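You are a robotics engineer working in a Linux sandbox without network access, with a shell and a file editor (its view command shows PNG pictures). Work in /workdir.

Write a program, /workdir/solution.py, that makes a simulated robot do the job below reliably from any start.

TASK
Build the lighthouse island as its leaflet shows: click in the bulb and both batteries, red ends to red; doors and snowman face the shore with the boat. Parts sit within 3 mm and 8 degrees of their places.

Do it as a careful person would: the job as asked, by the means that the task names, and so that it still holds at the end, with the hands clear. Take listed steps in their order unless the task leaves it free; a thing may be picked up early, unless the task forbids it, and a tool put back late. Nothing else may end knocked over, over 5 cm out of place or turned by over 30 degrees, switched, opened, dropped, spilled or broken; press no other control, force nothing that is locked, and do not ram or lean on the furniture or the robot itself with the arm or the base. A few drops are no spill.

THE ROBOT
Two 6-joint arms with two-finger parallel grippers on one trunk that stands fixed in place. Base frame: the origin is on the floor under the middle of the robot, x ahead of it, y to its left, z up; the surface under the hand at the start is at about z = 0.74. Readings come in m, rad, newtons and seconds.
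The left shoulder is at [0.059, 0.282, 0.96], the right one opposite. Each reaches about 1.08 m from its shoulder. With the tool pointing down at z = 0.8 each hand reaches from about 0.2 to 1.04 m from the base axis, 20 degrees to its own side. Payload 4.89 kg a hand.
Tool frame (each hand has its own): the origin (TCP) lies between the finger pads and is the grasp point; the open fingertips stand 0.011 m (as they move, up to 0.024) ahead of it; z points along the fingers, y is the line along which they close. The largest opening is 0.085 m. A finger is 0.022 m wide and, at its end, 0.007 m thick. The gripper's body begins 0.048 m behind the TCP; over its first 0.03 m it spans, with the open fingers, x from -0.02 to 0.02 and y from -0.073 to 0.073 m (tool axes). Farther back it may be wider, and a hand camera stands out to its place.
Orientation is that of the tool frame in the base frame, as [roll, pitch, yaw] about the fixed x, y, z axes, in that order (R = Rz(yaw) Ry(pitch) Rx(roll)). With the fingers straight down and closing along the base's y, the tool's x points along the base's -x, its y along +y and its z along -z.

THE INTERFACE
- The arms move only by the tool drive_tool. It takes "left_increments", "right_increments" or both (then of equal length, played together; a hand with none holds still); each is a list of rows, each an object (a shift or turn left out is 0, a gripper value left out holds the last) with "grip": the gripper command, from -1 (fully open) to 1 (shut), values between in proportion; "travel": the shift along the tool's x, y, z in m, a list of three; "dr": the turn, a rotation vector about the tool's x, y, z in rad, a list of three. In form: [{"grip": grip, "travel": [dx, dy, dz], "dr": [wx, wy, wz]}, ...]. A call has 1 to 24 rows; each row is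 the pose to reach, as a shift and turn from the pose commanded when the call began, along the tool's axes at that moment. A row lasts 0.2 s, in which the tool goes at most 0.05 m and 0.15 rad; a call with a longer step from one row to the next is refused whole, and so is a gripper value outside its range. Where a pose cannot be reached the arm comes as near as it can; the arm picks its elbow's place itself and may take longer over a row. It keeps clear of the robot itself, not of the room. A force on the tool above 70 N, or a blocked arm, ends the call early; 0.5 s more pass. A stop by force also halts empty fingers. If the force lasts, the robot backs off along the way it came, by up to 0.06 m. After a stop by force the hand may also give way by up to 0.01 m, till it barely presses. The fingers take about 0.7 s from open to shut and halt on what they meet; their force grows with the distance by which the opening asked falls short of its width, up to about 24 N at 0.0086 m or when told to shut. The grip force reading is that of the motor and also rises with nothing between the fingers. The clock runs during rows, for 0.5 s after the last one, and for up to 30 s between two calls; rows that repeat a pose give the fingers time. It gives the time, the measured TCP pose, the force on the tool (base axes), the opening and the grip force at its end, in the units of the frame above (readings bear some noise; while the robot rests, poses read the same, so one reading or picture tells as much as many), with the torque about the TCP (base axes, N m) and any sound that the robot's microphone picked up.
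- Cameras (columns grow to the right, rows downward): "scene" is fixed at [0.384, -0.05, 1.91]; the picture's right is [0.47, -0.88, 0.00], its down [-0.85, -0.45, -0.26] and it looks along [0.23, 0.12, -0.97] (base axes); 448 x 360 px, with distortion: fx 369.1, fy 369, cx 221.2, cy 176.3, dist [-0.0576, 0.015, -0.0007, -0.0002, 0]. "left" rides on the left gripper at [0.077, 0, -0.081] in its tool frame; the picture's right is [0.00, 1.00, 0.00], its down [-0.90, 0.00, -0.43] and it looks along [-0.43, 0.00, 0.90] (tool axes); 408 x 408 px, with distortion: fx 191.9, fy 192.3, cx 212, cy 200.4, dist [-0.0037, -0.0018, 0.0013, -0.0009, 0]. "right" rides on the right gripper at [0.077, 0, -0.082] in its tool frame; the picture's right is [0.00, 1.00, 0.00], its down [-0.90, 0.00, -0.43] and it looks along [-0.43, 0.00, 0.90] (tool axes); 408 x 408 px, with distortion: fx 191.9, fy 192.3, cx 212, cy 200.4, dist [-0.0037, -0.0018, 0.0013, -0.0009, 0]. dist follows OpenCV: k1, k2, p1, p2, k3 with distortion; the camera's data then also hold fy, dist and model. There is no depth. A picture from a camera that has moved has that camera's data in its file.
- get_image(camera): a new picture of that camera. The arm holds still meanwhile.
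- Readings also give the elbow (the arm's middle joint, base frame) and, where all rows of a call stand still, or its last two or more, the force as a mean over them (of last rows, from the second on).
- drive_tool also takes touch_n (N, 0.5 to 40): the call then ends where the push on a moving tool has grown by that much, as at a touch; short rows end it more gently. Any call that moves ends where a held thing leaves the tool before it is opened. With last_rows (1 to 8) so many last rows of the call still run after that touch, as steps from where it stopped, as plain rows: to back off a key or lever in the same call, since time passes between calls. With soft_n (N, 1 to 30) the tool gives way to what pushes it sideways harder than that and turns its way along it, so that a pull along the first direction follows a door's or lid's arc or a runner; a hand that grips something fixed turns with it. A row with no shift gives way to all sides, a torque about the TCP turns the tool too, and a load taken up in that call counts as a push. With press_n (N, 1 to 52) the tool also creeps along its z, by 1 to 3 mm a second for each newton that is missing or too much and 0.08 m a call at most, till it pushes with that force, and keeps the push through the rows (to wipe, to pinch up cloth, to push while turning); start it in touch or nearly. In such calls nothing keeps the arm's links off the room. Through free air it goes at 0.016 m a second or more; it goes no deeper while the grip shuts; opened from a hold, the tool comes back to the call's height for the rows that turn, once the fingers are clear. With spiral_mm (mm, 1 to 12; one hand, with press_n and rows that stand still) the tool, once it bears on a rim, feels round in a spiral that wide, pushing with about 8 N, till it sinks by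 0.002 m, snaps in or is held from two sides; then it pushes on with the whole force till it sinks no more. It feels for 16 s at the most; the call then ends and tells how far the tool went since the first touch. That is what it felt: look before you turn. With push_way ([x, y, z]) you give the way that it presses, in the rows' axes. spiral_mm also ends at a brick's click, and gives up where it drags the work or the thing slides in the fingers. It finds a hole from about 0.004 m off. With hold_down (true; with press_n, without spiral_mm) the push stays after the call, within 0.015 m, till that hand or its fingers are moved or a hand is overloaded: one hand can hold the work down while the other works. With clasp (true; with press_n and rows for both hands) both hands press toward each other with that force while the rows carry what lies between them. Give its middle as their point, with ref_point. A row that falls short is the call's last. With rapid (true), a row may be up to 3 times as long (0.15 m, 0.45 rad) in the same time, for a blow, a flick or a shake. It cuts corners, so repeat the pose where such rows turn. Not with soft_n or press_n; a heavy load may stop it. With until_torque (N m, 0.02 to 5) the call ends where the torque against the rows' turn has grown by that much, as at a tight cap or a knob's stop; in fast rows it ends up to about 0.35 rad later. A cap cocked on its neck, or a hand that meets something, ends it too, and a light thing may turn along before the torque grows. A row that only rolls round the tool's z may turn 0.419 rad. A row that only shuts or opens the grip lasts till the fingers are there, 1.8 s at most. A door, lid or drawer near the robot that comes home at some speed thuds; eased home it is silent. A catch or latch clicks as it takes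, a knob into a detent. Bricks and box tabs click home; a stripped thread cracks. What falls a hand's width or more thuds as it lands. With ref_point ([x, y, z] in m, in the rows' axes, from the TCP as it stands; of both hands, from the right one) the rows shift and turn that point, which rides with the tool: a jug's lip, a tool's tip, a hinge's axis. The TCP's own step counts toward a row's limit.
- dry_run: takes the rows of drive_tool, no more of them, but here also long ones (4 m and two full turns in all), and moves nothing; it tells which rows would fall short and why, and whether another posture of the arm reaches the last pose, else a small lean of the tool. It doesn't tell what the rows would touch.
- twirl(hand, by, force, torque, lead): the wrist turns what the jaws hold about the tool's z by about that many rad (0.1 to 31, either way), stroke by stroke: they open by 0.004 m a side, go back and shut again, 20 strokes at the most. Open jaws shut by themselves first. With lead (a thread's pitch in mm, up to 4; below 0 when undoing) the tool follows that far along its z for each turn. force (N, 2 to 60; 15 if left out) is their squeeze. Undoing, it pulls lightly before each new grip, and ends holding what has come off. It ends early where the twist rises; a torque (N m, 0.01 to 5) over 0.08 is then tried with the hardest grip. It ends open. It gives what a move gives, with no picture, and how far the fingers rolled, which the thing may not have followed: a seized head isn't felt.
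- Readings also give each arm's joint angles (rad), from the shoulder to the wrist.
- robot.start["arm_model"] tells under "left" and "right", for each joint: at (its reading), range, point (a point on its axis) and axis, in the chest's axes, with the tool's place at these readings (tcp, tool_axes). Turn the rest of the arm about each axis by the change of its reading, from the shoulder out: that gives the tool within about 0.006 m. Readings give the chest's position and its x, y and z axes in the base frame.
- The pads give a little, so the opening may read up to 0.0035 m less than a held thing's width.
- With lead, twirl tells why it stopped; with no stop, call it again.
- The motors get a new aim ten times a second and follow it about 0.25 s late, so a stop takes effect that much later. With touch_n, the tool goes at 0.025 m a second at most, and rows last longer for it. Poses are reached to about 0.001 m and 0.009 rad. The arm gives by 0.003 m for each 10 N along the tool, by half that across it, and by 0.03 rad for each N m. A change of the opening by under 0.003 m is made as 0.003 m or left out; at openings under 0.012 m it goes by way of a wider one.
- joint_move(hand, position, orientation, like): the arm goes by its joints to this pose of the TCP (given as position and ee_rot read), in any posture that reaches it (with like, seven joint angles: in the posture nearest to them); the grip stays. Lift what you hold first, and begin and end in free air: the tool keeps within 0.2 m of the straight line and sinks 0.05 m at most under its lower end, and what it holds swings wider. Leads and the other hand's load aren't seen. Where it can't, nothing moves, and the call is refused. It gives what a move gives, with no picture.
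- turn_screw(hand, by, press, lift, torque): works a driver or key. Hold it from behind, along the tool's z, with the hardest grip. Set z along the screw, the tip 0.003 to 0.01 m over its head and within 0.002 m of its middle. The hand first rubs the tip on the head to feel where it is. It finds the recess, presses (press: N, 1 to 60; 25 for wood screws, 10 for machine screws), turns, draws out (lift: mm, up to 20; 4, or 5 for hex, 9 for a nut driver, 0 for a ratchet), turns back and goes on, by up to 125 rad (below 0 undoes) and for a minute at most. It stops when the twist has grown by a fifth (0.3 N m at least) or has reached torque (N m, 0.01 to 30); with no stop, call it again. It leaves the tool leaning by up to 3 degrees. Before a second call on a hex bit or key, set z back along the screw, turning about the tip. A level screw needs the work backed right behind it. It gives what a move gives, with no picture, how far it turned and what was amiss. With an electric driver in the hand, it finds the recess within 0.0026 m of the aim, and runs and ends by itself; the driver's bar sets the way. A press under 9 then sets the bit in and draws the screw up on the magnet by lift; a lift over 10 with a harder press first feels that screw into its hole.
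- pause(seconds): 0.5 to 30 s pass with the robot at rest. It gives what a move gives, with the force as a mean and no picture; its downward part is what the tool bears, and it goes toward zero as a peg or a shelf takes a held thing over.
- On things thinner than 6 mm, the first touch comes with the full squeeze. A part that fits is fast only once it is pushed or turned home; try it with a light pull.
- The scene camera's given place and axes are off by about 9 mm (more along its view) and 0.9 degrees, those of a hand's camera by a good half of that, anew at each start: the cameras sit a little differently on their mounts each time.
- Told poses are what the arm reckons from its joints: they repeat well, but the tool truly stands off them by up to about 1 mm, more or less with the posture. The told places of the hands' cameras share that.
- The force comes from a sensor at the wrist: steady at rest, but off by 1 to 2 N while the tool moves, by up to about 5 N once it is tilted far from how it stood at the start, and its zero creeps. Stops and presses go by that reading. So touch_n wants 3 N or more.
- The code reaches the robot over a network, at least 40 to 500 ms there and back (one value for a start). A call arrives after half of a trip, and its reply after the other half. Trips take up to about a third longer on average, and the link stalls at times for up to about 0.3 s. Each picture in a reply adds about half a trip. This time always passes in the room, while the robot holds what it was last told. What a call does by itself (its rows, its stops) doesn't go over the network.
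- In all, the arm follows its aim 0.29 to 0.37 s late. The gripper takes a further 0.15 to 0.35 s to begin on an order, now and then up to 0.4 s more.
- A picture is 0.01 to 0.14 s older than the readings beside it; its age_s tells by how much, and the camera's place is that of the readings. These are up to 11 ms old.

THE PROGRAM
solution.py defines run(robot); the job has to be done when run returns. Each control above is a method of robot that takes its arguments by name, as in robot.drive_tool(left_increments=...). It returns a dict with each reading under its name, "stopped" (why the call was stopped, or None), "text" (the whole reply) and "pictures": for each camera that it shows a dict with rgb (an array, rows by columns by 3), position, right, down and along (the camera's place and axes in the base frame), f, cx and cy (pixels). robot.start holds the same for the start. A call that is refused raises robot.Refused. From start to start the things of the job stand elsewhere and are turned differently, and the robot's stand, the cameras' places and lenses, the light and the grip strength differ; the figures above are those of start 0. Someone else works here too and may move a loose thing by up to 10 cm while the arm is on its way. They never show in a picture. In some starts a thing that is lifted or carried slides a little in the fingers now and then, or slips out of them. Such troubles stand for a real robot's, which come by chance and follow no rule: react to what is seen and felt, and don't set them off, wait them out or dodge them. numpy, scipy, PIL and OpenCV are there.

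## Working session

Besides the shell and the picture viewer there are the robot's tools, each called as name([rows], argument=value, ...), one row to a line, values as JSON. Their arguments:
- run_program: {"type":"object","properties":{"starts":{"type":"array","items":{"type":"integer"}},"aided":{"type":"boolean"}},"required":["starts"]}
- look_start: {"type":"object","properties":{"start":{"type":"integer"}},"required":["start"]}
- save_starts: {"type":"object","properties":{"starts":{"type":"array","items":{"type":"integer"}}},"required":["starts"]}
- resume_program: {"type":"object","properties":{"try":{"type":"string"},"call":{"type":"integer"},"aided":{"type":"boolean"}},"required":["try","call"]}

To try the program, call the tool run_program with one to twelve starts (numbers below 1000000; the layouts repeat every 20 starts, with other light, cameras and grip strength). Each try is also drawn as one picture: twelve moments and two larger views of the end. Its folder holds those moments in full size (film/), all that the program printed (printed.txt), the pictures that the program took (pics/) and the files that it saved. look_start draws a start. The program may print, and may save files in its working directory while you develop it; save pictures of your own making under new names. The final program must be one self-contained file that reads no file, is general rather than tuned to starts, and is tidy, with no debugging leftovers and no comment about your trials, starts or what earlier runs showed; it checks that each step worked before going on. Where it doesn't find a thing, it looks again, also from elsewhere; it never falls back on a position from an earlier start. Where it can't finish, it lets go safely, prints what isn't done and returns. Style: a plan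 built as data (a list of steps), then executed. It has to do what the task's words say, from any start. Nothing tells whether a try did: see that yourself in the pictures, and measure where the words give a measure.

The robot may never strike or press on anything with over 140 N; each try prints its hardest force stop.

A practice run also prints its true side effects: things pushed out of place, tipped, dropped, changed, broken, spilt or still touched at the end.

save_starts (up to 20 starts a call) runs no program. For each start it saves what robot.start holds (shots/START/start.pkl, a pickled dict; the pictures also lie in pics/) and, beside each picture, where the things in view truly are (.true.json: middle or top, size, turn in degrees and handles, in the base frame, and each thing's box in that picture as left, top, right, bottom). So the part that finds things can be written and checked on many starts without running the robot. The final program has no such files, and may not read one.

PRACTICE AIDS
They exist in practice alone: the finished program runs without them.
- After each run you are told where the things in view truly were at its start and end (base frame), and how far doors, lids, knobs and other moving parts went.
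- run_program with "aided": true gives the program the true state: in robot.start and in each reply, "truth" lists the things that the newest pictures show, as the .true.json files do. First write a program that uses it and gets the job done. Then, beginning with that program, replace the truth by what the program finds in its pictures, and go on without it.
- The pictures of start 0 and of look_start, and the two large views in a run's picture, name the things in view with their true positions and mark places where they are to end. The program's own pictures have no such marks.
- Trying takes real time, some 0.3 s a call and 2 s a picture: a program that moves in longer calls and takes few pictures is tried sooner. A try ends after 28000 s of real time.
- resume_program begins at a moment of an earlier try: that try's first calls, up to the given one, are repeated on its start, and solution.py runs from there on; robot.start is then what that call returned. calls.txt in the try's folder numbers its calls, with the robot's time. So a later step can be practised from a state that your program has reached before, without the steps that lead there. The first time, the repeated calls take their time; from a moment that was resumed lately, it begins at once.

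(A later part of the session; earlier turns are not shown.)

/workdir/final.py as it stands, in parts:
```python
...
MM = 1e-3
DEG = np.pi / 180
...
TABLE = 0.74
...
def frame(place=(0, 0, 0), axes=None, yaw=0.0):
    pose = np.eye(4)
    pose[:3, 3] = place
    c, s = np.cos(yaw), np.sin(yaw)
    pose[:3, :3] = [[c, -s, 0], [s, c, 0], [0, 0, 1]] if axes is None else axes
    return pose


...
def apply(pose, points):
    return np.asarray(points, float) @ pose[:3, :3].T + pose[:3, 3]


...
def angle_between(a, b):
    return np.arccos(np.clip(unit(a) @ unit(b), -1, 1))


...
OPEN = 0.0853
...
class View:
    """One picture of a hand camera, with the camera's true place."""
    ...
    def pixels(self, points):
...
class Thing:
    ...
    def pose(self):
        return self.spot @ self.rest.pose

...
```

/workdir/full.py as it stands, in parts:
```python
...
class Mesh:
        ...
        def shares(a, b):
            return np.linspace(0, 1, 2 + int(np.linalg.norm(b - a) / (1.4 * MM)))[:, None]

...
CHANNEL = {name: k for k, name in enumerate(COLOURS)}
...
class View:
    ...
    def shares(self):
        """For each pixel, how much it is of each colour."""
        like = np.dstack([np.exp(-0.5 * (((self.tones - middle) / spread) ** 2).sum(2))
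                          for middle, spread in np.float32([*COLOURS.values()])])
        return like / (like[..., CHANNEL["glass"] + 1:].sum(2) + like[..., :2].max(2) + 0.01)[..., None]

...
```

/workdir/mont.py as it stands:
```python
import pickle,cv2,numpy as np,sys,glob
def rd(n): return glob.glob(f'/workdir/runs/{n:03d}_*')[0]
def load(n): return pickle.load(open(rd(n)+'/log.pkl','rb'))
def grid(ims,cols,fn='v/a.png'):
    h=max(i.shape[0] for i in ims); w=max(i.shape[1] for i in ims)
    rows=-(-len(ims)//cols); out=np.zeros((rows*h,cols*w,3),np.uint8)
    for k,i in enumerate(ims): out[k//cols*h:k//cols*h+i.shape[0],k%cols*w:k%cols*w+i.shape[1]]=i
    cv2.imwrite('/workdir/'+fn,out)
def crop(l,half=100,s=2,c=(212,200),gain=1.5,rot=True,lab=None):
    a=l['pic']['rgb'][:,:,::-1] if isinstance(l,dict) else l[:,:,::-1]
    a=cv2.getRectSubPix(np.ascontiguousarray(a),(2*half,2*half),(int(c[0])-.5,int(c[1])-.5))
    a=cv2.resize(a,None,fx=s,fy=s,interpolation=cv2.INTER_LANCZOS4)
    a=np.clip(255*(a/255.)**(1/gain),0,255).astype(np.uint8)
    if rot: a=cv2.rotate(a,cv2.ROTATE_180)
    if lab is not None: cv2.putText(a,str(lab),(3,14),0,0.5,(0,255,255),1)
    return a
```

```bash
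cd /workdir && sed -n 1690,2312p final.py | cut -c1-125 | head -640
```

```text
    drop: float = 3.2 * MM
    nudges: tuple = ALONG_FIRST
    gently: bool = False

    @property
    def seat(self):
        return frame(np.array(self.at) * MM)

    @property
    def turns(self):
        return circle(1 if self.kind.front else self.kind.symmetry or 24)


# The island's x runs toward the palms and its -y toward the shore with the boat.
# A part in its seat has its door or face to -y, and its red end or bow to +x.
PLAN = [
    Step("back battery", BATTERY, (21.4, 42.5, 36.8), proud=5.5 * MM, gently=True),
    Step("front battery", BATTERY, (21.4, 13.5, 36.8), proud=5.5 * MM, gently=True),
    Step("cottage", COTTAGE, (22, 28, 24)),
    Step("roof", ROOF, (22, 28, 55), on="cottage"),
    Step("widest ring", WIDEST, (-85, 18, 24)),
    Step("wide ring", WIDE, (-85, 18, 50), on="widest ring"),
    Step("medium ring", MEDIUM, (-85, 18, 76), on="wide ring"),
    Step("narrow ring", NARROW, (-85, 18, 102), on="medium ring"),
    Step("narrowest ring", NARROWEST, (-85, 18, 128), on="narrow ring"),
    Step("gallery", GALLERY, (-85, 18, 154), on="narrowest ring"),
    Step("bulb", BULB, (-85, 18, 166), on="gallery", proud=2 * MM, drop=2.4 * MM),
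    Step("pane", PANE, (-85, 18, 166), on="gallery"),
    Step("dome", DOME, (-85, 18, 195), on="pane"),
    Step("back palm trunk", TRUNK, (106, 36, 24)),
    Step("front palm trunk", TRUNK, (100, -38, 24)),
    Step("back palm crown", CROWN, (106, 36, 88), on="back palm trunk"),
    Step("front palm crown", CROWN, (100, -38, 88), on="front palm trunk"),
    Step("snowman", SNOWMAN, (-80, -46, 24)),
    Step("boat", BOAT, (0.7, -46, 24), drop=2 * MM, nudges=ACROSS_FIRST, gently=True),
]
STEPS = {step.name: step for step in PLAN}

# Places from which the table is first looked over, three pictures at a time: x, y and the tool's lean.
OVERVIEWS = [((0.52, 0.08, 0), (0.7, 0.16, 15), (0.7, -0.04, 15)),
             ((0.44, -0.08, 0), (0.62, -0.16, 15), (0.62, 0.28, 15))]

# Lines of sight past the fingers and their load, in the tool frame, the best first: ahead, and for a level hand aside.
AHEAD = np.array([far * unit((slant, 0, 1)) for far in (0.14, 0.165, 0.19, 0.23, 0.28) for slant in (-0.22, -0.4, 0)])
ASIDE = np.array([far * unit((slant, aside * side, 1)) for far in (0.165, 0.19, 0.23)
                  for slant, aside in ((-0.85, 0.6), (-0.65, 0.45), (-0.4, 0.2)) for side in (1, -1)])


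# ---------------------------------------------------------------- looking

class Lookout:
    """Keeps the bench true to what the hands' cameras see."""

    def __init__(self, robot):
        self.hands = [Hand(robot, name) for name in ("left", "right")]
        self.active = self.hands[0]
        self.bench = Bench()

    def park(self, hand):
        place = tool_pose((0.36, 0.52 * hand.side, TABLE + 0.29), 0)
        if gap(hand.tool, place) > 0.02:
            hand.travel(place, self.bench.relief())

    def use(self, hand):
        """Only one hand is over the work at a time."""
        for other in self.hands:
            if other is not hand:
                self.park(other)
        self.active = hand
        return hand

    def look_at(self, target, distance, hands=None, **choices):
        """A picture of the target from the handiest hand that can take one, or None."""
        relief = self.bench.relief(also=self.bench.perched())
        nearest = sorted(self.hands, key=lambda h: -h.side * target[1] - 0.15 * (h is self.active))
        for hand in hands or nearest:
            pose = hand.vantage(target, distance, relief, **choices)
            if pose is not None:
                with suppress(NoWay):
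                    self.use(hand).travel(pose, relief, OPEN)
                    return hand.look()
        return None

    def look_down(self, places):
        """Pictures from high over the places."""
        views = []
        for x, y, lean in places:
            self.active.travel(tool_pose((x, y, TABLE + 0.31), 0, lean * DEG), self.bench.relief())
            views.append(self.active.look())
        return views

    def find_fixtures(self, places):
        """Looks for the leaflet and the island from over the places; tells whether both are found and measured."""
        bench, hand, views = self.bench, self.active, self.look_down(places)
        score, bench.leaflet = find_leaflet(views[-2:])
        places = [view.on_level([pixel], TABLE)[0] for view in views for pixel in seeds(view, "sand", 6)[:2]]
        if score < 0.6 or not places:
            return False
        bench.island = find_island(views, places, circle(12))
        if not self.calibrate(hand):
            return False
        for view in views:
            view.mount(hand.mount)
        bench.leaflet = find_leaflet(views[-2:])[1]
        return True

    def survey(self):
        """Finds the leaflet, the island and the parts, and how each camera sits."""
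        bench, (left, right) = self.bench, self.hands
        self.use(left)
        if not any(map(self.find_fixtures, OVERVIEWS)):
            raise Missing("the island and its leaflet are not to be seen")
        self.sweep(half_table(1), [left])
        if not self.calibrate(self.use(right)):
            raise Missing("the right camera does not find the island")
        self.sweep(half_table(-1), [right])
        bench.widen()
        for thing in bench.loose:
            thing.trusted = thing.score > 0.45

    def calibrate(self, hand):
        """Measures the camera's mount on the island; tells whether all pictures then agree."""
        bench = self.bench
        for _ in range(3):
            middle = apply(bench.island, (0, 0, SAND - TABLE))
            views = [self.look_at(middle, distance, [hand], leans=(lean, lean - 10, lean + 10),
                                  yaws=(yaw + np.array([0, 15, -15, 30, -30])) * DEG)
                     for yaw, lean, distance in ((0, -20, 0.26), (90, 0, 0.22), (0, 25, 0.22), (-90, -5, 0.2))]
            views = [view for view in views if view]
            if len(views) > 1:
                mount, island = calibrate(views, bench.island)
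                scores = [firm_support(view, ISLAND.mesh, island) for view in views]
                if min(scores) > 0.42:
                    hand.mount, bench.island = mount, island
                    return True
            self.recover_island()
        return False

    def follow_island(self, views, covers=()):
        """Follows the island in close pictures, or looks for it anew; tells whether it has stayed about in place."""
        bench = self.bench
        covers = [*covers, *bench.buildings()]
        starts = [bench.island @ frame(2.5 * MM * way) for way in (0 * UP, *np.eye(3)[:2], *-np.eye(3)[:2])]
        island = max((refine(ISLAND.mesh, start, views, (0.003, 0.003, 0, 0, 0, 0.02), covers) for start in starts),
                     key=lambda pose: support(views[0], ISLAND.mesh, pose, covers))
        score = firm_support(views[0], ISLAND.mesh, island, covers)
        if score < 0.4:
            return self.recover_island() < 4 * MM
        bench.island = island
        return True

    def recover_island(self):
        """Looks for the island round its last place; tells how far it has moved."""
        bench, before = self.bench, self.bench.island
        x, y = min(before[0, 3], 0.72) - 0.04, before[1, 3]
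        views = self.look_down([(x, y - 0.05, 0), (x, y + 0.05, 0)])
        found = []
        for turn in (0, 30, -30, 60, -60, 180):
            island = find_island(views, [before[:3, 3]], yaw_of(before) + (turn + np.array([-10, 10])) * DEG)
            covers = [(step.kind.mesh, island @ pose) for step, pose in bench.built.items()]
            island = refine(ISLAND.mesh, island, views, (0.01, 0.01, 0, 0, 0, 0.05), covers, (7, 5, 4, 3, 2, 1.5))
            found.append((np.mean([firm_support(view, ISLAND.mesh, island, covers) for view in views]), island))
            if found[-1][0] > 0.55:
                break
        score, island = max(found, key=lambda f: f[0])
        if score > 0.3:
            bench.island = island
        return gap(bench.island, before) + 0.1 * abs(wrap(yaw_of(bench.island) - yaw_of(before)))

    def sweep(self, places, hands=None, fallen=False, stray=None, heading=0):
        """Looks at the places one by one."""
        for x, y, *_ in places:
            for back in (0, 0.04, 0.08, 0.12, 0.16):
                view = self.look_at(np.array([x - back, y, TABLE]), 0.28, hands,
                                    yaws=(heading + np.array([0, 15, -15])) * DEG)
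                if view:
                    self.bench.notice(view, fallen, stray)
                    break

    def places(self):
        """Places from which pictures cover the whole work area, the handiest first."""
        near, side = self.active.tool[:2, 3], self.active.side
        return sorted([self.bench.island[:2, 3], *half_table(1), *half_table(-1), *NEAR_RIM],
                      key=lambda place: np.linalg.norm(place - near) + (place[1] * side < -0.1))

    def study(self, sighting):
        """Looks at a doubtful sighting from three sides, and notes and tells what really lies there."""
        bench, middle = self.bench, apply(sighting.pose, sighting.kind.mesh.middle)
        views = [self.look_at(middle, 0.17, leans=(15, 25, 5, -8), yaws=(heading + np.arange(-45, 46, 15)) * DEG)
                 for heading in np.array([-120, 0, 120]) + 60 * (len(bench.mistaken) % 2)]
        views = [view for view in views if view]
        thing = identify(views, sighting, bench.bodies(sighting)) if views else sighting
        bench.loose = [other for other in bench.loose if other is not sighting]
        bench.hints = [other for other in bench.hints if not other.overlaps(sighting)]
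        if thing.score > bench.LIKELY:
            bench.add([replace(thing, trusted=True)])
        else:
            bench.mistaken.append(sighting)
        return thing

    def find(self, step):
        """The step's part. While one of its kind is lacking, it is looked for from three sides, and on its seat.

        If that is in vain, the least faint of the things that were studied is taken for it."""
        kind, bench = step.kind, self.bench
        places = self.places()
        searches = sorted(product(range(len(places)), (0, 90, -90)), key=lambda search: search[0] + 5 * bool(search[1]))
        seat, studied = [upright_at(kind, bench.seat(step))], []
        while True:
            thing, lacking = bench.nearest(kind), kind in bench.lacking(0)
            hint = bench.hint(kind, 0.1 + 0.008 * len(searches))
            faint = max((t for t in studied if 0.26 < t.score <= bench.LIKELY), key=lambda t: t.merit, default=None)
            if thing and not thing.trusted and (thing.score < bench.PLAIN or thing.spot[2, 3] > RAISED):
                studied.append(self.study(thing))
            elif lacking and hint:
                studied.append(self.study(hint))
            elif lacking and searches:
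                k, heading = searches.pop(0)
                self.sweep([places[k]], fallen=True, heading=heading)
            elif lacking and seat:
                studied.append(self.study(seat.pop()))
            elif lacking and faint:
                studied.remove(faint)
                bench.add([replace(faint, trusted=True)])
            elif thing:
                bench.hints = []
                return thing
            else:
                raise Missing(f"no {kind.name} is to be seen")

    def review(self, step, place):
        """Looks at what has changed at a place. A part that is lost over its seat may have dropped into it."""
        bench, seat = self.bench, self.bench.seat(step)
        self.sweep([place], fallen=True)
        lost = step not in bench.built and step.kind in bench.lacking(bench.SURE)
        if lost and apart(frame(place), seat) < 0.04:
            self.study(upright_at(step.kind, seat))

    def refind(self, view, thing):
        """The thing as a close picture shows it; trouble if it is no longer there or lies another way."""
        kind, rest, starts = thing.kind, thing.rest, [thing]
        if not len(kind.mesh.hoops) and not thing.askew:
            spot = settle([view], kind, rest, thing.spot, 0.012, 15 * DEG * bool(rest.turns))[1]
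            starts.append(replace(thing, spot=spot))
        again = max((sharpen([view], start, self.bench.bodies(thing), (6, 4, 3, 2, 1.5, 1.5)) for start in starts),
                    key=lambda t: t.score)
        self.bench.forget(thing)
        if again.score < max(0.25, 0.55 * thing.score):
            raise Trouble(f"the {kind.name} is not as it was seen", thing.spot[:3, 3])
        again.faced &= gap(again.spot, thing.spot) < 5 * MM
        again.trusted = True
        self.bench.add([again])
        return again

    def face(self, thing):
        """The thing with its door or face found, if that shows from a side that a camera can get to."""
        kind, found = thing.kind, None
        sides, unseen = list(circle(24)), kind.alike.astype(float)
        while sides:
            gains = np.maximum(np.cos(DEGREES - np.array(sides)[:, None]) - 0.81, 0) @ unseen
            if not gains.any():
                break
            headings = yaw_of(thing.spot) + np.array(sides) + 90 * DEG
            k = np.argmax(np.where(gains, 0.15 * gains - abs(wrap(headings - yaw_of(self.active.tool))) / 4, -9))
            side = sides.pop(k)
            view = self.look_at(thing.spot[:3, 3] + 0.02 * UP, 0.14, leans=(30, 20, 40, 12),
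                                yaws=headings[k] + np.array([0, -10, 10]) * DEG)
            if view is None:
                continue
            thing = self.refind(view, thing)
            turn, clarity, in_view = find_front(view, kind, thing.pose, self.bench.bodies(thing))
            unseen[in_view] = 0
            found = turn if clarity > kind.front.sure else found
            if clarity > 0.5 and not kind.symmetry and abs(wrap(turn - side)) > 25 * DEG:
                unseen[round(turn / DEG)] = 500
            elif clarity > kind.front.sure:
                break
        if found is not None:
            thing.spot, thing.faced = thing.spot @ frame(yaw=found), True
        return thing

    def find_built(self, step, views, covers=()):
        """The pose of a built part in the pictures, and how well it shows."""
        mesh, due = step.kind.mesh, self.bench.island @ self.bench.built[step]
        covers = [*covers, *self.bench.buildings(step)]
        ranges = np.array((0.004, 0.004, 0.002 * (len(views) > 1), 0, 0, 0.05 * bool(step.kind.symmetry)))
        poses = [refine(mesh, pose, views, ranges / 2, covers)
                 for pose in (due, *locate(views[0], mesh, due, due, ranges, covers))]
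        scores = [np.mean([support(view, mesh, pose, covers) for view in views]) for pose in poses]
        return poses[np.argmax(scores)], max(scores)

    def find_seat(self, step, views, covers):
        """Where the part goes: on its place, within the play of the part under it. None if the island has moved."""
< truncated lines 294-332 >
..., (height + 0.03) * UP)))
            raise Trouble(f"the fingers missed the {kind.name}", grasp[:3, 3])
        view = hand.look()
        spot = grasp @ inverse(route.grasp)
        along = frame(spot[:3, 3], yaw=yaw_of(view.tool))
        pose = shifted(spot @ thing.rest.pose, along[:3, 1] * ((view.tool - along)[:3, 3] @ along[:3, 1]))
        spread = (0.002, 0.0005, 0.002 * thing.askew, 0, 0.05 * thing.askew, 0.02 * bool(thing.rest.turns))
        pose = refine(kind.mesh, pose, [view], spread, pivot=along)
        hand.load = Load(thing, hand.opening, inverse(view.tool) @ pose, view.traced(kind.mesh, pose))

    def follow_load(self, hand, view):
        """Follows a load that has slid a little in the fingers; tells whether it has neither turned nor slid far."""
        if hand.has_slid():
            return False
        load = hand.load
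        mesh, due = load.thing.kind.mesh, view.tool @ load.pose
        steady = max(view.agreement(load.outline), support(view, mesh, due))
        if steady > 0.55:
            return True
        pivot = frame(apply(view.tool, (0, 0, 0.012)), yaw=yaw_of(view.tool))
        sunk = [pose for pose in locate(view, mesh, due, pivot, (0.0005, 0, 0.012, 0, 0, 0)) if pose[2, 3] < due[2, 3]]
        turned = [pose for pose in locate(view, mesh, due, pivot, (0.006, 0, 0.012, 0, 0.5, 0))
                  if np.linalg.norm(untwist(inverse(due) @ pose)[3:]) > 5 * DEG]
        gains = [support(view, mesh, pose) - steady - doubt
                 for poses, doubt in ((sunk, 0.18), (turned, 0.36)) for pose in poses]
        if max(gains, default=0) <= 0:
            return steady > 0.18 and abs(hand.opening - load.width) < 2 * MM
        best = int(np.argmax(gains))
        pose = (sunk + turned)[best]
        load.pose, load.outline = inverse(view.tool) @ pose, view.traced(mesh, pose)
        return best < len(sunk)

    def carry(self, hand, goal):
        """Brings the load to where the camera sees both it and its goal. A level hand looks from two places."""
        relief, tool, views = self.bench.relief(), goal @ inverse(hand.load.pose), []
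        sights = ASIDE if is_level(tool) else AHEAD
        stands = np.array([shifted(tool, goal[:3, 3] - target) for target in apply(tool, LENS[:3, 3] + sights)])
        costs = hand.costs(stands, relief, hand.cloud()) + np.linspace(0, 10, len(stands))
        while np.isfinite(costs.min()) and len(views) < 1 + is_level(tool):
            best = costs.argmin()
            with suppress(NoWay):
                hand.travel(stands[best], relief)
                views.insert(0, hand.look())
            angles = angle_between(sights, sights[best])
            costs += np.where(angles > 5 * DEG, -8 * angles, np.inf)
        return views

    def put_down(self, hand, *goals):
        """Sets the load down on bare table, in the goal pose if it can and else the way it lay, and looks at it."""
        load, relief = hand.load, self.bench.relief()
        kind, rest = load.thing.kind, load.thing.rest

        def tool_for(pose):
            tool = pose @ inverse(load.pose)
            return shifted(tool, max(0, TABLE + MM - apply(tool, hand.cloud())[:, 2].min()) * UP)

        def poses():
            yield from goals
            for spot in self.bench.free_spots(hand.tool[:3, 3])[:8]:
                turned = [spot @ frame(yaw=yaw) @ rest.pose for yaw in circle(12)]
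                tools = np.array([tool_for(each) for each in turned])
                costs = hand.costs(tools, relief, hand.cloud()) + 0.3 * hand.turning(tools)
                if np.isfinite(costs.min()):
                    yield turned[costs.argmin()]

        for count, pose in enumerate(poses()):
            views, place = self.carry(hand, pose), apply(pose, kind.mesh.middle)
            if views and (count > 3 or is_bare(views[0], place, [(kind.mesh, views[0].tool @ load.pose)])):
                steady = self.follow_load(hand, views[0])
                hand.approach(shifted(tool_for(pose), (0.02 if steady else 0.045) * UP), relief)
                hand.lower(shifted(tool_for(pose), (-0.007 if steady else -0.03) * UP), gently=True)
                hand.let_go(SLACK)
                hand.withdraw()
                spot = pose @ inverse(rest.pose)
                if spot[2, 2] > 0.9999:
                    self.bench.add([Thing(kind, rest, spot, 0.4)])
                self.sweep([place], fallen=True)
                return
            self.bench.shunned.append(frame(place))
        raise Trouble(f"there is no room to put the {kind.name} down")

    def restage(self, thing, suits):
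        """Moves the thing to a free spot, turned so that it suits; tells whether it could."""
        relief = self.bench.relief(thing)
        for spot in self.bench.free_spots(thing.spot[:3, 3])[:8]:
            turned = [replace(thing, spot=spot @ frame(yaw=yaw)) for yaw in circle(12)]
            found = removals(self.hands, thing, [t.pose for t in turned if suits(t)], relief)
            if found:
                route = min(found, key=lambda r: r.cost)
                self.pick(route)
                self.put_down(route.hand, route.goal)
                return True
        return False

    def fetch_out(self, thing, suits):
        """Restages the thing. Till that can be done, what stands round it is moved away."""
        for _ in range(4):
            if self.restage(thing, suits):
                return
            if not any(self.restage(other, bool) for other in self.bench.neighbours(thing)):
                break
        self.bench.forget(thing)
        raise Trouble(f"the {thing.kind.name} cannot be got at", thing.spot[:3, 3])

    def take_aim(self, step, route, turn):
        """Brings the load before its seat, and finds that in a picture of both."""
        hand, load, bench = route.hand, route.hand.load, self.bench
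        for _ in range(3):
            views = self.carry(hand, bench.island @ step.seat @ turn)
            if not views:
                raise Trouble(f"the place for the {step.name} cannot be seen")
            if not self.follow_load(hand, views[0]):
                raise Trouble(f"the {step.name} has shifted in the fingers")
            seat = self.find_seat(step, views, [(step.kind.mesh, view.tool @ load.pose) for view in views])
            if seat is not None:
                return seat @ turn
            tool = bench.seat(step) @ turn @ inverse(load.pose)
            if np.isinf(hand.costs(tool[None], bench.relief(), jaw_cloud(route.grip, RELEASE))[0]):
                break
        raise Trouble("the island has been moved")

    def set_in(self, step, route):
        """Lowers the load into its seat. From a rim it is tried again close by; from anything higher, aimed anew."""
        hand, load, bench, seat = route.hand, route.hand.load, self.bench, None
        turn = frame(yaw=yaw_of(route.goal) - yaw_of(bench.island))
        for _ in range(4):
            before, seat = seat, self.take_aim(step, route, turn)
            hand.clicked = False
            if before is None or gap(before, seat) > 1.5 * MM:
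                nudges = iter(np.array(step.nudges) * MM)
            for k, nudge in enumerate(islice(nudges, 5)):
                goal = shifted(seat, frame(yaw=yaw_of(hand.tool))[:3, :2] @ nudge) @ inverse(load.pose)
                if k:
                    raised = shifted(hand.aim, 0.008 * UP)
                    hand.arrive(hand.line(raised, shifted(goal, (raised - goal)[2, 3] * UP)))
                else:
                    hand.approach(shifted(goal, 0.022 * UP), bench.relief())
                hand.lower(shifted(goal, (step.proud - 2.5 * MM) * UP), step.gently)
                view = hand.look()
                if not is_level(goal) and not self.follow_load(hand, view):
                    raise Trouble(f"the {step.name} has shifted in the fingers")
                height = (view.tool @ load.pose - seat)[2, 3] - step.proud
                if height < step.drop:
                    hand.let_go(RELEASE + MM)
                    bench.built[step] = inverse(bench.island) @ seat
                    bench.doubted.add(step)
                    bench.unclicked = step if step.proud else None
                    return
                if height > 12 * MM:
                    break
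        raise Trouble(f"the {step.name} does not go in")

    def press(self, step):
        """Presses the part with shut fingers till it has clicked."""
        hand, relief = self.active, self.bench.relief()
        seat = self.bench.island @ self.bench.built[step]
        tips = np.array([*seat[:2, 3], apply(seat, step.kind.mesh.points)[:, 2].max() + tip_length(0)])
        tools = np.array([tool_pose(tips, yaw_of(seat) + yaw * DEG) for yaw in (0, 90, 180, 270)])
        costs = hand.costs(frame(0.008 * UP) @ tools, relief, hand.cloud(0)) + 0.3 * hand.turning(tools)
        tool = tools[costs.argmin()]
        hand.travel(shifted(tool, 0.04 * UP), relief)
        hand.set_opening(0)
        hand.arrive(hand.line(shifted(tool, 0.012 * UP)))
        hand.lower(shifted(tool, -0.002 * UP), gently=True)
        for force in (12, 20, 28):
            hand.drive([hand.aim] * 5, press_n=force)
            height = (hand.tool - tool)[2, 3]
            if hand.clicked or height < -4 * MM:
                break
        hand.aim = hand.tool
        hand.arrive(hand.line(shifted(tool, 0.035 * UP)))
        self.bench.unclicked = None
        if not hand.clicked:
            self.bench.loosen(step, shifted(seat, max(height, 0) * UP))
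            raise Trouble(f"the {step.name} does not click in")

    def fit(self, step):
        """One go at a step: it sets the part in, or else stands it up or moves things so that the next go can."""
        thing, bench = self.find(step), self.bench
        unfaced = step.kind.front and not thing.faced and not thing.rest.onward
        if unfaced and not thing.askew:
            thing = self.face(thing)
            unfaced = not thing.faced
        relief = bench.relief(thing)
        goals = [bench.seat(step) @ frame(yaw=turn) for turn in step.turns if not unfaced]

        def ways(lying):
            if lying.rest.onward:
                return rightings(self.hands, lying, spots, relief)
            return [] if lying.askew else list(routes(self.hands, lying, lying.rest.finals, goals, relief))

        spots = bench.free_spots(thing.spot[:3, 3])[:3] if thing.rest.onward else []
        route = min(ways(thing), key=lambda r: r.cost + 0.5 * (r.hand is not self.active), default=None)
        if route:
            self.pick(route)
            if thing.rest.onward:
                self.put_down(route.hand, route.goal)
            else:
                self.set_in(step, route)
        else:
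            self.fetch_out(thing, lambda lying: unfaced or ways(lying))

    def check(self, step):
        """Looks at a built part, from more sides if in doubt. One that is seen out of place counts as loose again."""
        bench, kind, wrong = self.bench, step.kind, 0
        for aside in (0, 70, -70):
            due = bench.island @ bench.built[step]
            heading = yaw_of(due) + (90 + aside / 4) * DEG if kind.front else yaw_of(self.active.tool) + aside * DEG
            view = self.look_at(apply(due, kind.mesh.middle), 0.16, leans=(20, 30, 10, 0),
                                yaws=heading + np.array([0, 15, -15, 30, -30]) * DEG)
            if view is None or (step.on is None and not self.follow_island([view])):
                continue
            pose, score = self.find_built(step, [view])
            if not step.proud:
                pose, score = find_tipped(view, kind.mesh, pose, score, bench.buildings(step))
            miss = untwist(inverse(bench.island @ bench.built[step]) @ pose)
            if score < 0.4:
                continue
            right = np.linalg.norm(miss[:2]) < (2.7 if kind.symmetry else 4) * MM and abs(miss[3:]).max() < 4.5 * DEG
            if kind.front:
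                turn, clarity, in_view = find_front(view, kind, pose, bench.buildings(step))
                if not in_view[0] and clarity < kind.front.sure:
                    continue
                right &= clarity > 0.35 and abs(turn) < 5 * DEG
            if right:
                bench.built[step] = inverse(bench.island) @ pose
                return
            wrong += 1
            if wrong > 1 and not step.proud:
                bench.loosen(step, pose)
                raise Trouble(f"the {step.name} is out of place")
        if self.recover_island() > 4 * MM:
            raise Trouble("the island has been moved")
        for place in self.places():
            self.sweep([place], fallen=True, stray=kind)
            strays = sum(thing.kind is kind and thing.score > bench.SURE for thing in bench.loose)
            if strays > sum(other.kind is kind for other in PLAN if other not in bench.built):
                del bench.built[step]
                raise Trouble(f"the {step.name} has not stayed in its place", bench.island[:3, 3])

    def work(self):
        """Takes the steps in order, each till it is done and checked, and then checks the whole once more.

        After trouble it looks at what has changed."""
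        bench, goes, places, changed = self.bench, Counter(), [], False
        while (bench.undone() or changed) and max(goes.values(), default=0) < 16:
            if not bench.undone():
                bench.doubted.update(bench.tops())
                changed = False
            step = bench.undone()[0]
            goes[step] += 1
            try:
                if self.active.load:
                    self.put_down(self.active)
                while places:
                    self.review(step, places.pop())
                if step not in bench.built:
                    changed = True
                    self.fit(step)
                elif step is bench.unclicked:
                    self.press(step)
                else:
                    self.check(step)
                    bench.doubted.remove(step)
            except Missing:
                raise
            except Trouble as trouble:
                print(f"{step.name}: {trouble}")
                if trouble.place is not None:
                    places.append(trouble.place)

    def leave(self):
        """Puts down what is still held and takes both hands away from the work."""
        for hand in sorted(self.hands, key=lambda h: h is not self.active):
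            try:
                if hand.load:
                    self.put_down(hand)
                self.park(hand)
            except Trouble as trouble:
                print(trouble)


def run(robot):
    builder = Builder(robot)
    try:
        builder.survey()
        builder.work()
    except Trouble as trouble:
        print(trouble)
    builder.leave()
    left = [step.name for step in builder.bench.undone()]
    print("Not done: " + ", ".join(left) if left else "The lighthouse island is built.")
```

```bash
cd /workdir && cat > v1.py <<'EOF'
# montage of hidden parts from the saved pictures of an unaided run
import sys
from dev import *
from PIL import Image
def views(run,s):
    out=[]
    for f in sorted(glob.glob(f'runs/{run:03d}_start{s}/pics/*.json')):
        if 'scene' in f or 'true' in f: continue
        p=json.load(open(f)); p['rgb']=np.array(Image.open(f[:-4]+'png').convert('RGB'))
        out.append((f.split('/')[-1][:-5],p))
    return out
def mk(p,tint): return View(p,np.eye(4),OPEN,tint)
def cropat(v,pt,half_mm,size=210):
    c=v.pixels(np.array([pt]))[0]; half=int(half_mm*MM*v.focal[0]/np.linalg.norm(pt-v.eye))
    a=cv2.getRectSubPix(np.ascontiguousarray(v.rgb[:,:,::-1].astype(np.uint8)),(2*half+1,2*half+1),(float(c[0]),float(c[1])))
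    a=cv2.resize(a,(size,size),interpolation=cv2.INTER_LANCZOS4); a=np.clip(255*(a/255.)**(1/1.4),0,255).astype(np.uint8)
    return cv2.rotate(a,cv2.ROTATE_180)
def tiles(run,s,isl):
    I=frame((isl[0],isl[1],TABLE),yaw=isl[2]*DEG); L=views(run,s); tint=View(L[0][1],np.eye(4),OPEN).tint
    V=[(n,mk(p,tint)) for n,p in L]
    def aimed(pt,dist=0.16):
        return [(n,v) for n,v in V if abs(np.linalg.norm(pt-v.eye)-dist)<0.012 and angle_between(pt-v.eye,v.pose[:3,2])<25*DEG]
    out=[]
    for at,half in (((21.4,13.5,36.8),48),((-85,18,166+12.6),32),((-80,-46,24+27),36)):
        pt=apply(I,np.array(at)*MM); c=aimed(pt)
        out.append((pt,half,c))
    return out
if __name__=='__main__':
    run=int(sys.argv[1]); isl=eval(sys.argv[2]); 
    for s,i in isl.items():
        print(s,[[n for n,v in c] for pt,h,c in tiles(run,s,i)])
EOF
python v1.py 45 "{300:(.647,.071,45),301:(.522,.067,0),302:(.617,-.066,-86)}"; sed -n 1130,1420p final.py | grep -n "def vantage" -A22
```

```text
300 [['094_left', '122_left', '144_left', '157_right'], ['263_left', '274_right', '290_right', '308_left', '317_left', '320_left'], ['217_left', '417_right', '451_left']]
301 [['092_left', '117_left', '144_left', '158_right'], ['252_left', '278_left', '294_left', '311_left', '315_left'], ['207_left', '221_left', '392_right', '417_left']]
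302 [['070_right', '087_right', '115_right', '133_right', '145_right'], ['246_left', '257_left', '273_left', '287_left', '295_left', '298_left'], ['215_left', '377_right', '405_right']]
```

```bash
cd /workdir && cat > v2.py <<'EOF'
from v1 import *
def amount(v,pt,half,col):
    c=v.pixels(np.array([pt]))[0].round().astype(int); h=int(half*MM*v.focal[0]/0.16)
    return v.shares[max(c[1]-h,0):c[1]+h,max(c[0]-h,0):c[0]+h,CHANNEL[col]].sum()
def sheet(run,isl,name):
    cols=[]
    for s,i in isl.items():
        (p0,h0,c0),(p1,h1,c1),(p2,h2,c2)=tiles(run,s,i)
        I=frame((i[0],i[1],TABLE),yaw=i[2]*DEG); mid=apply(I,np.array((21.4,28,36.8))*MM)
        a=max(c0,key=lambda nv:amount(nv[1],mid,30,'blue')); b=max(c1,key=lambda nv:amount(nv[1],p1,14,'yellow')); c=c2[-1]
        t=[cropat(a[1],mid,h0),cropat(b[1],p1,h1),cropat(c[1],p2,h2)]
        for im,(n,v) in zip(t,(a,b,c)): cv2.putText(im,f'{s} {n}',(3,14),0,0.45,(255,255,255),1)
        cols.append(np.vstack(t))
    while len(cols)%6: cols.append(0*cols[0])
    cv2.imwrite(name,np.vstack([np.hstack(cols[k:k+6]) for k in range(0,len(cols),6)]))
if __name__=='__main__': sheet(int(sys.argv[1]),eval(sys.argv[2]),sys.argv[3])
EOF
python v2.py 45 "{300:(.647,.071,45),301:(.522,.067,0),302:(.617,-.066,-86),303:(.675,.01,-90),304:(.624,-.064,16),305:(.574,-.126,-19),306:(.67,-.112,-5),307:(.47,.004,16),308:(.575,-.04,-90),309:(.733,.021,-88),310:(.685,.053,-94),311:(.601,-.045,9)}" hidden45.png
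```

```text
(no output)
```

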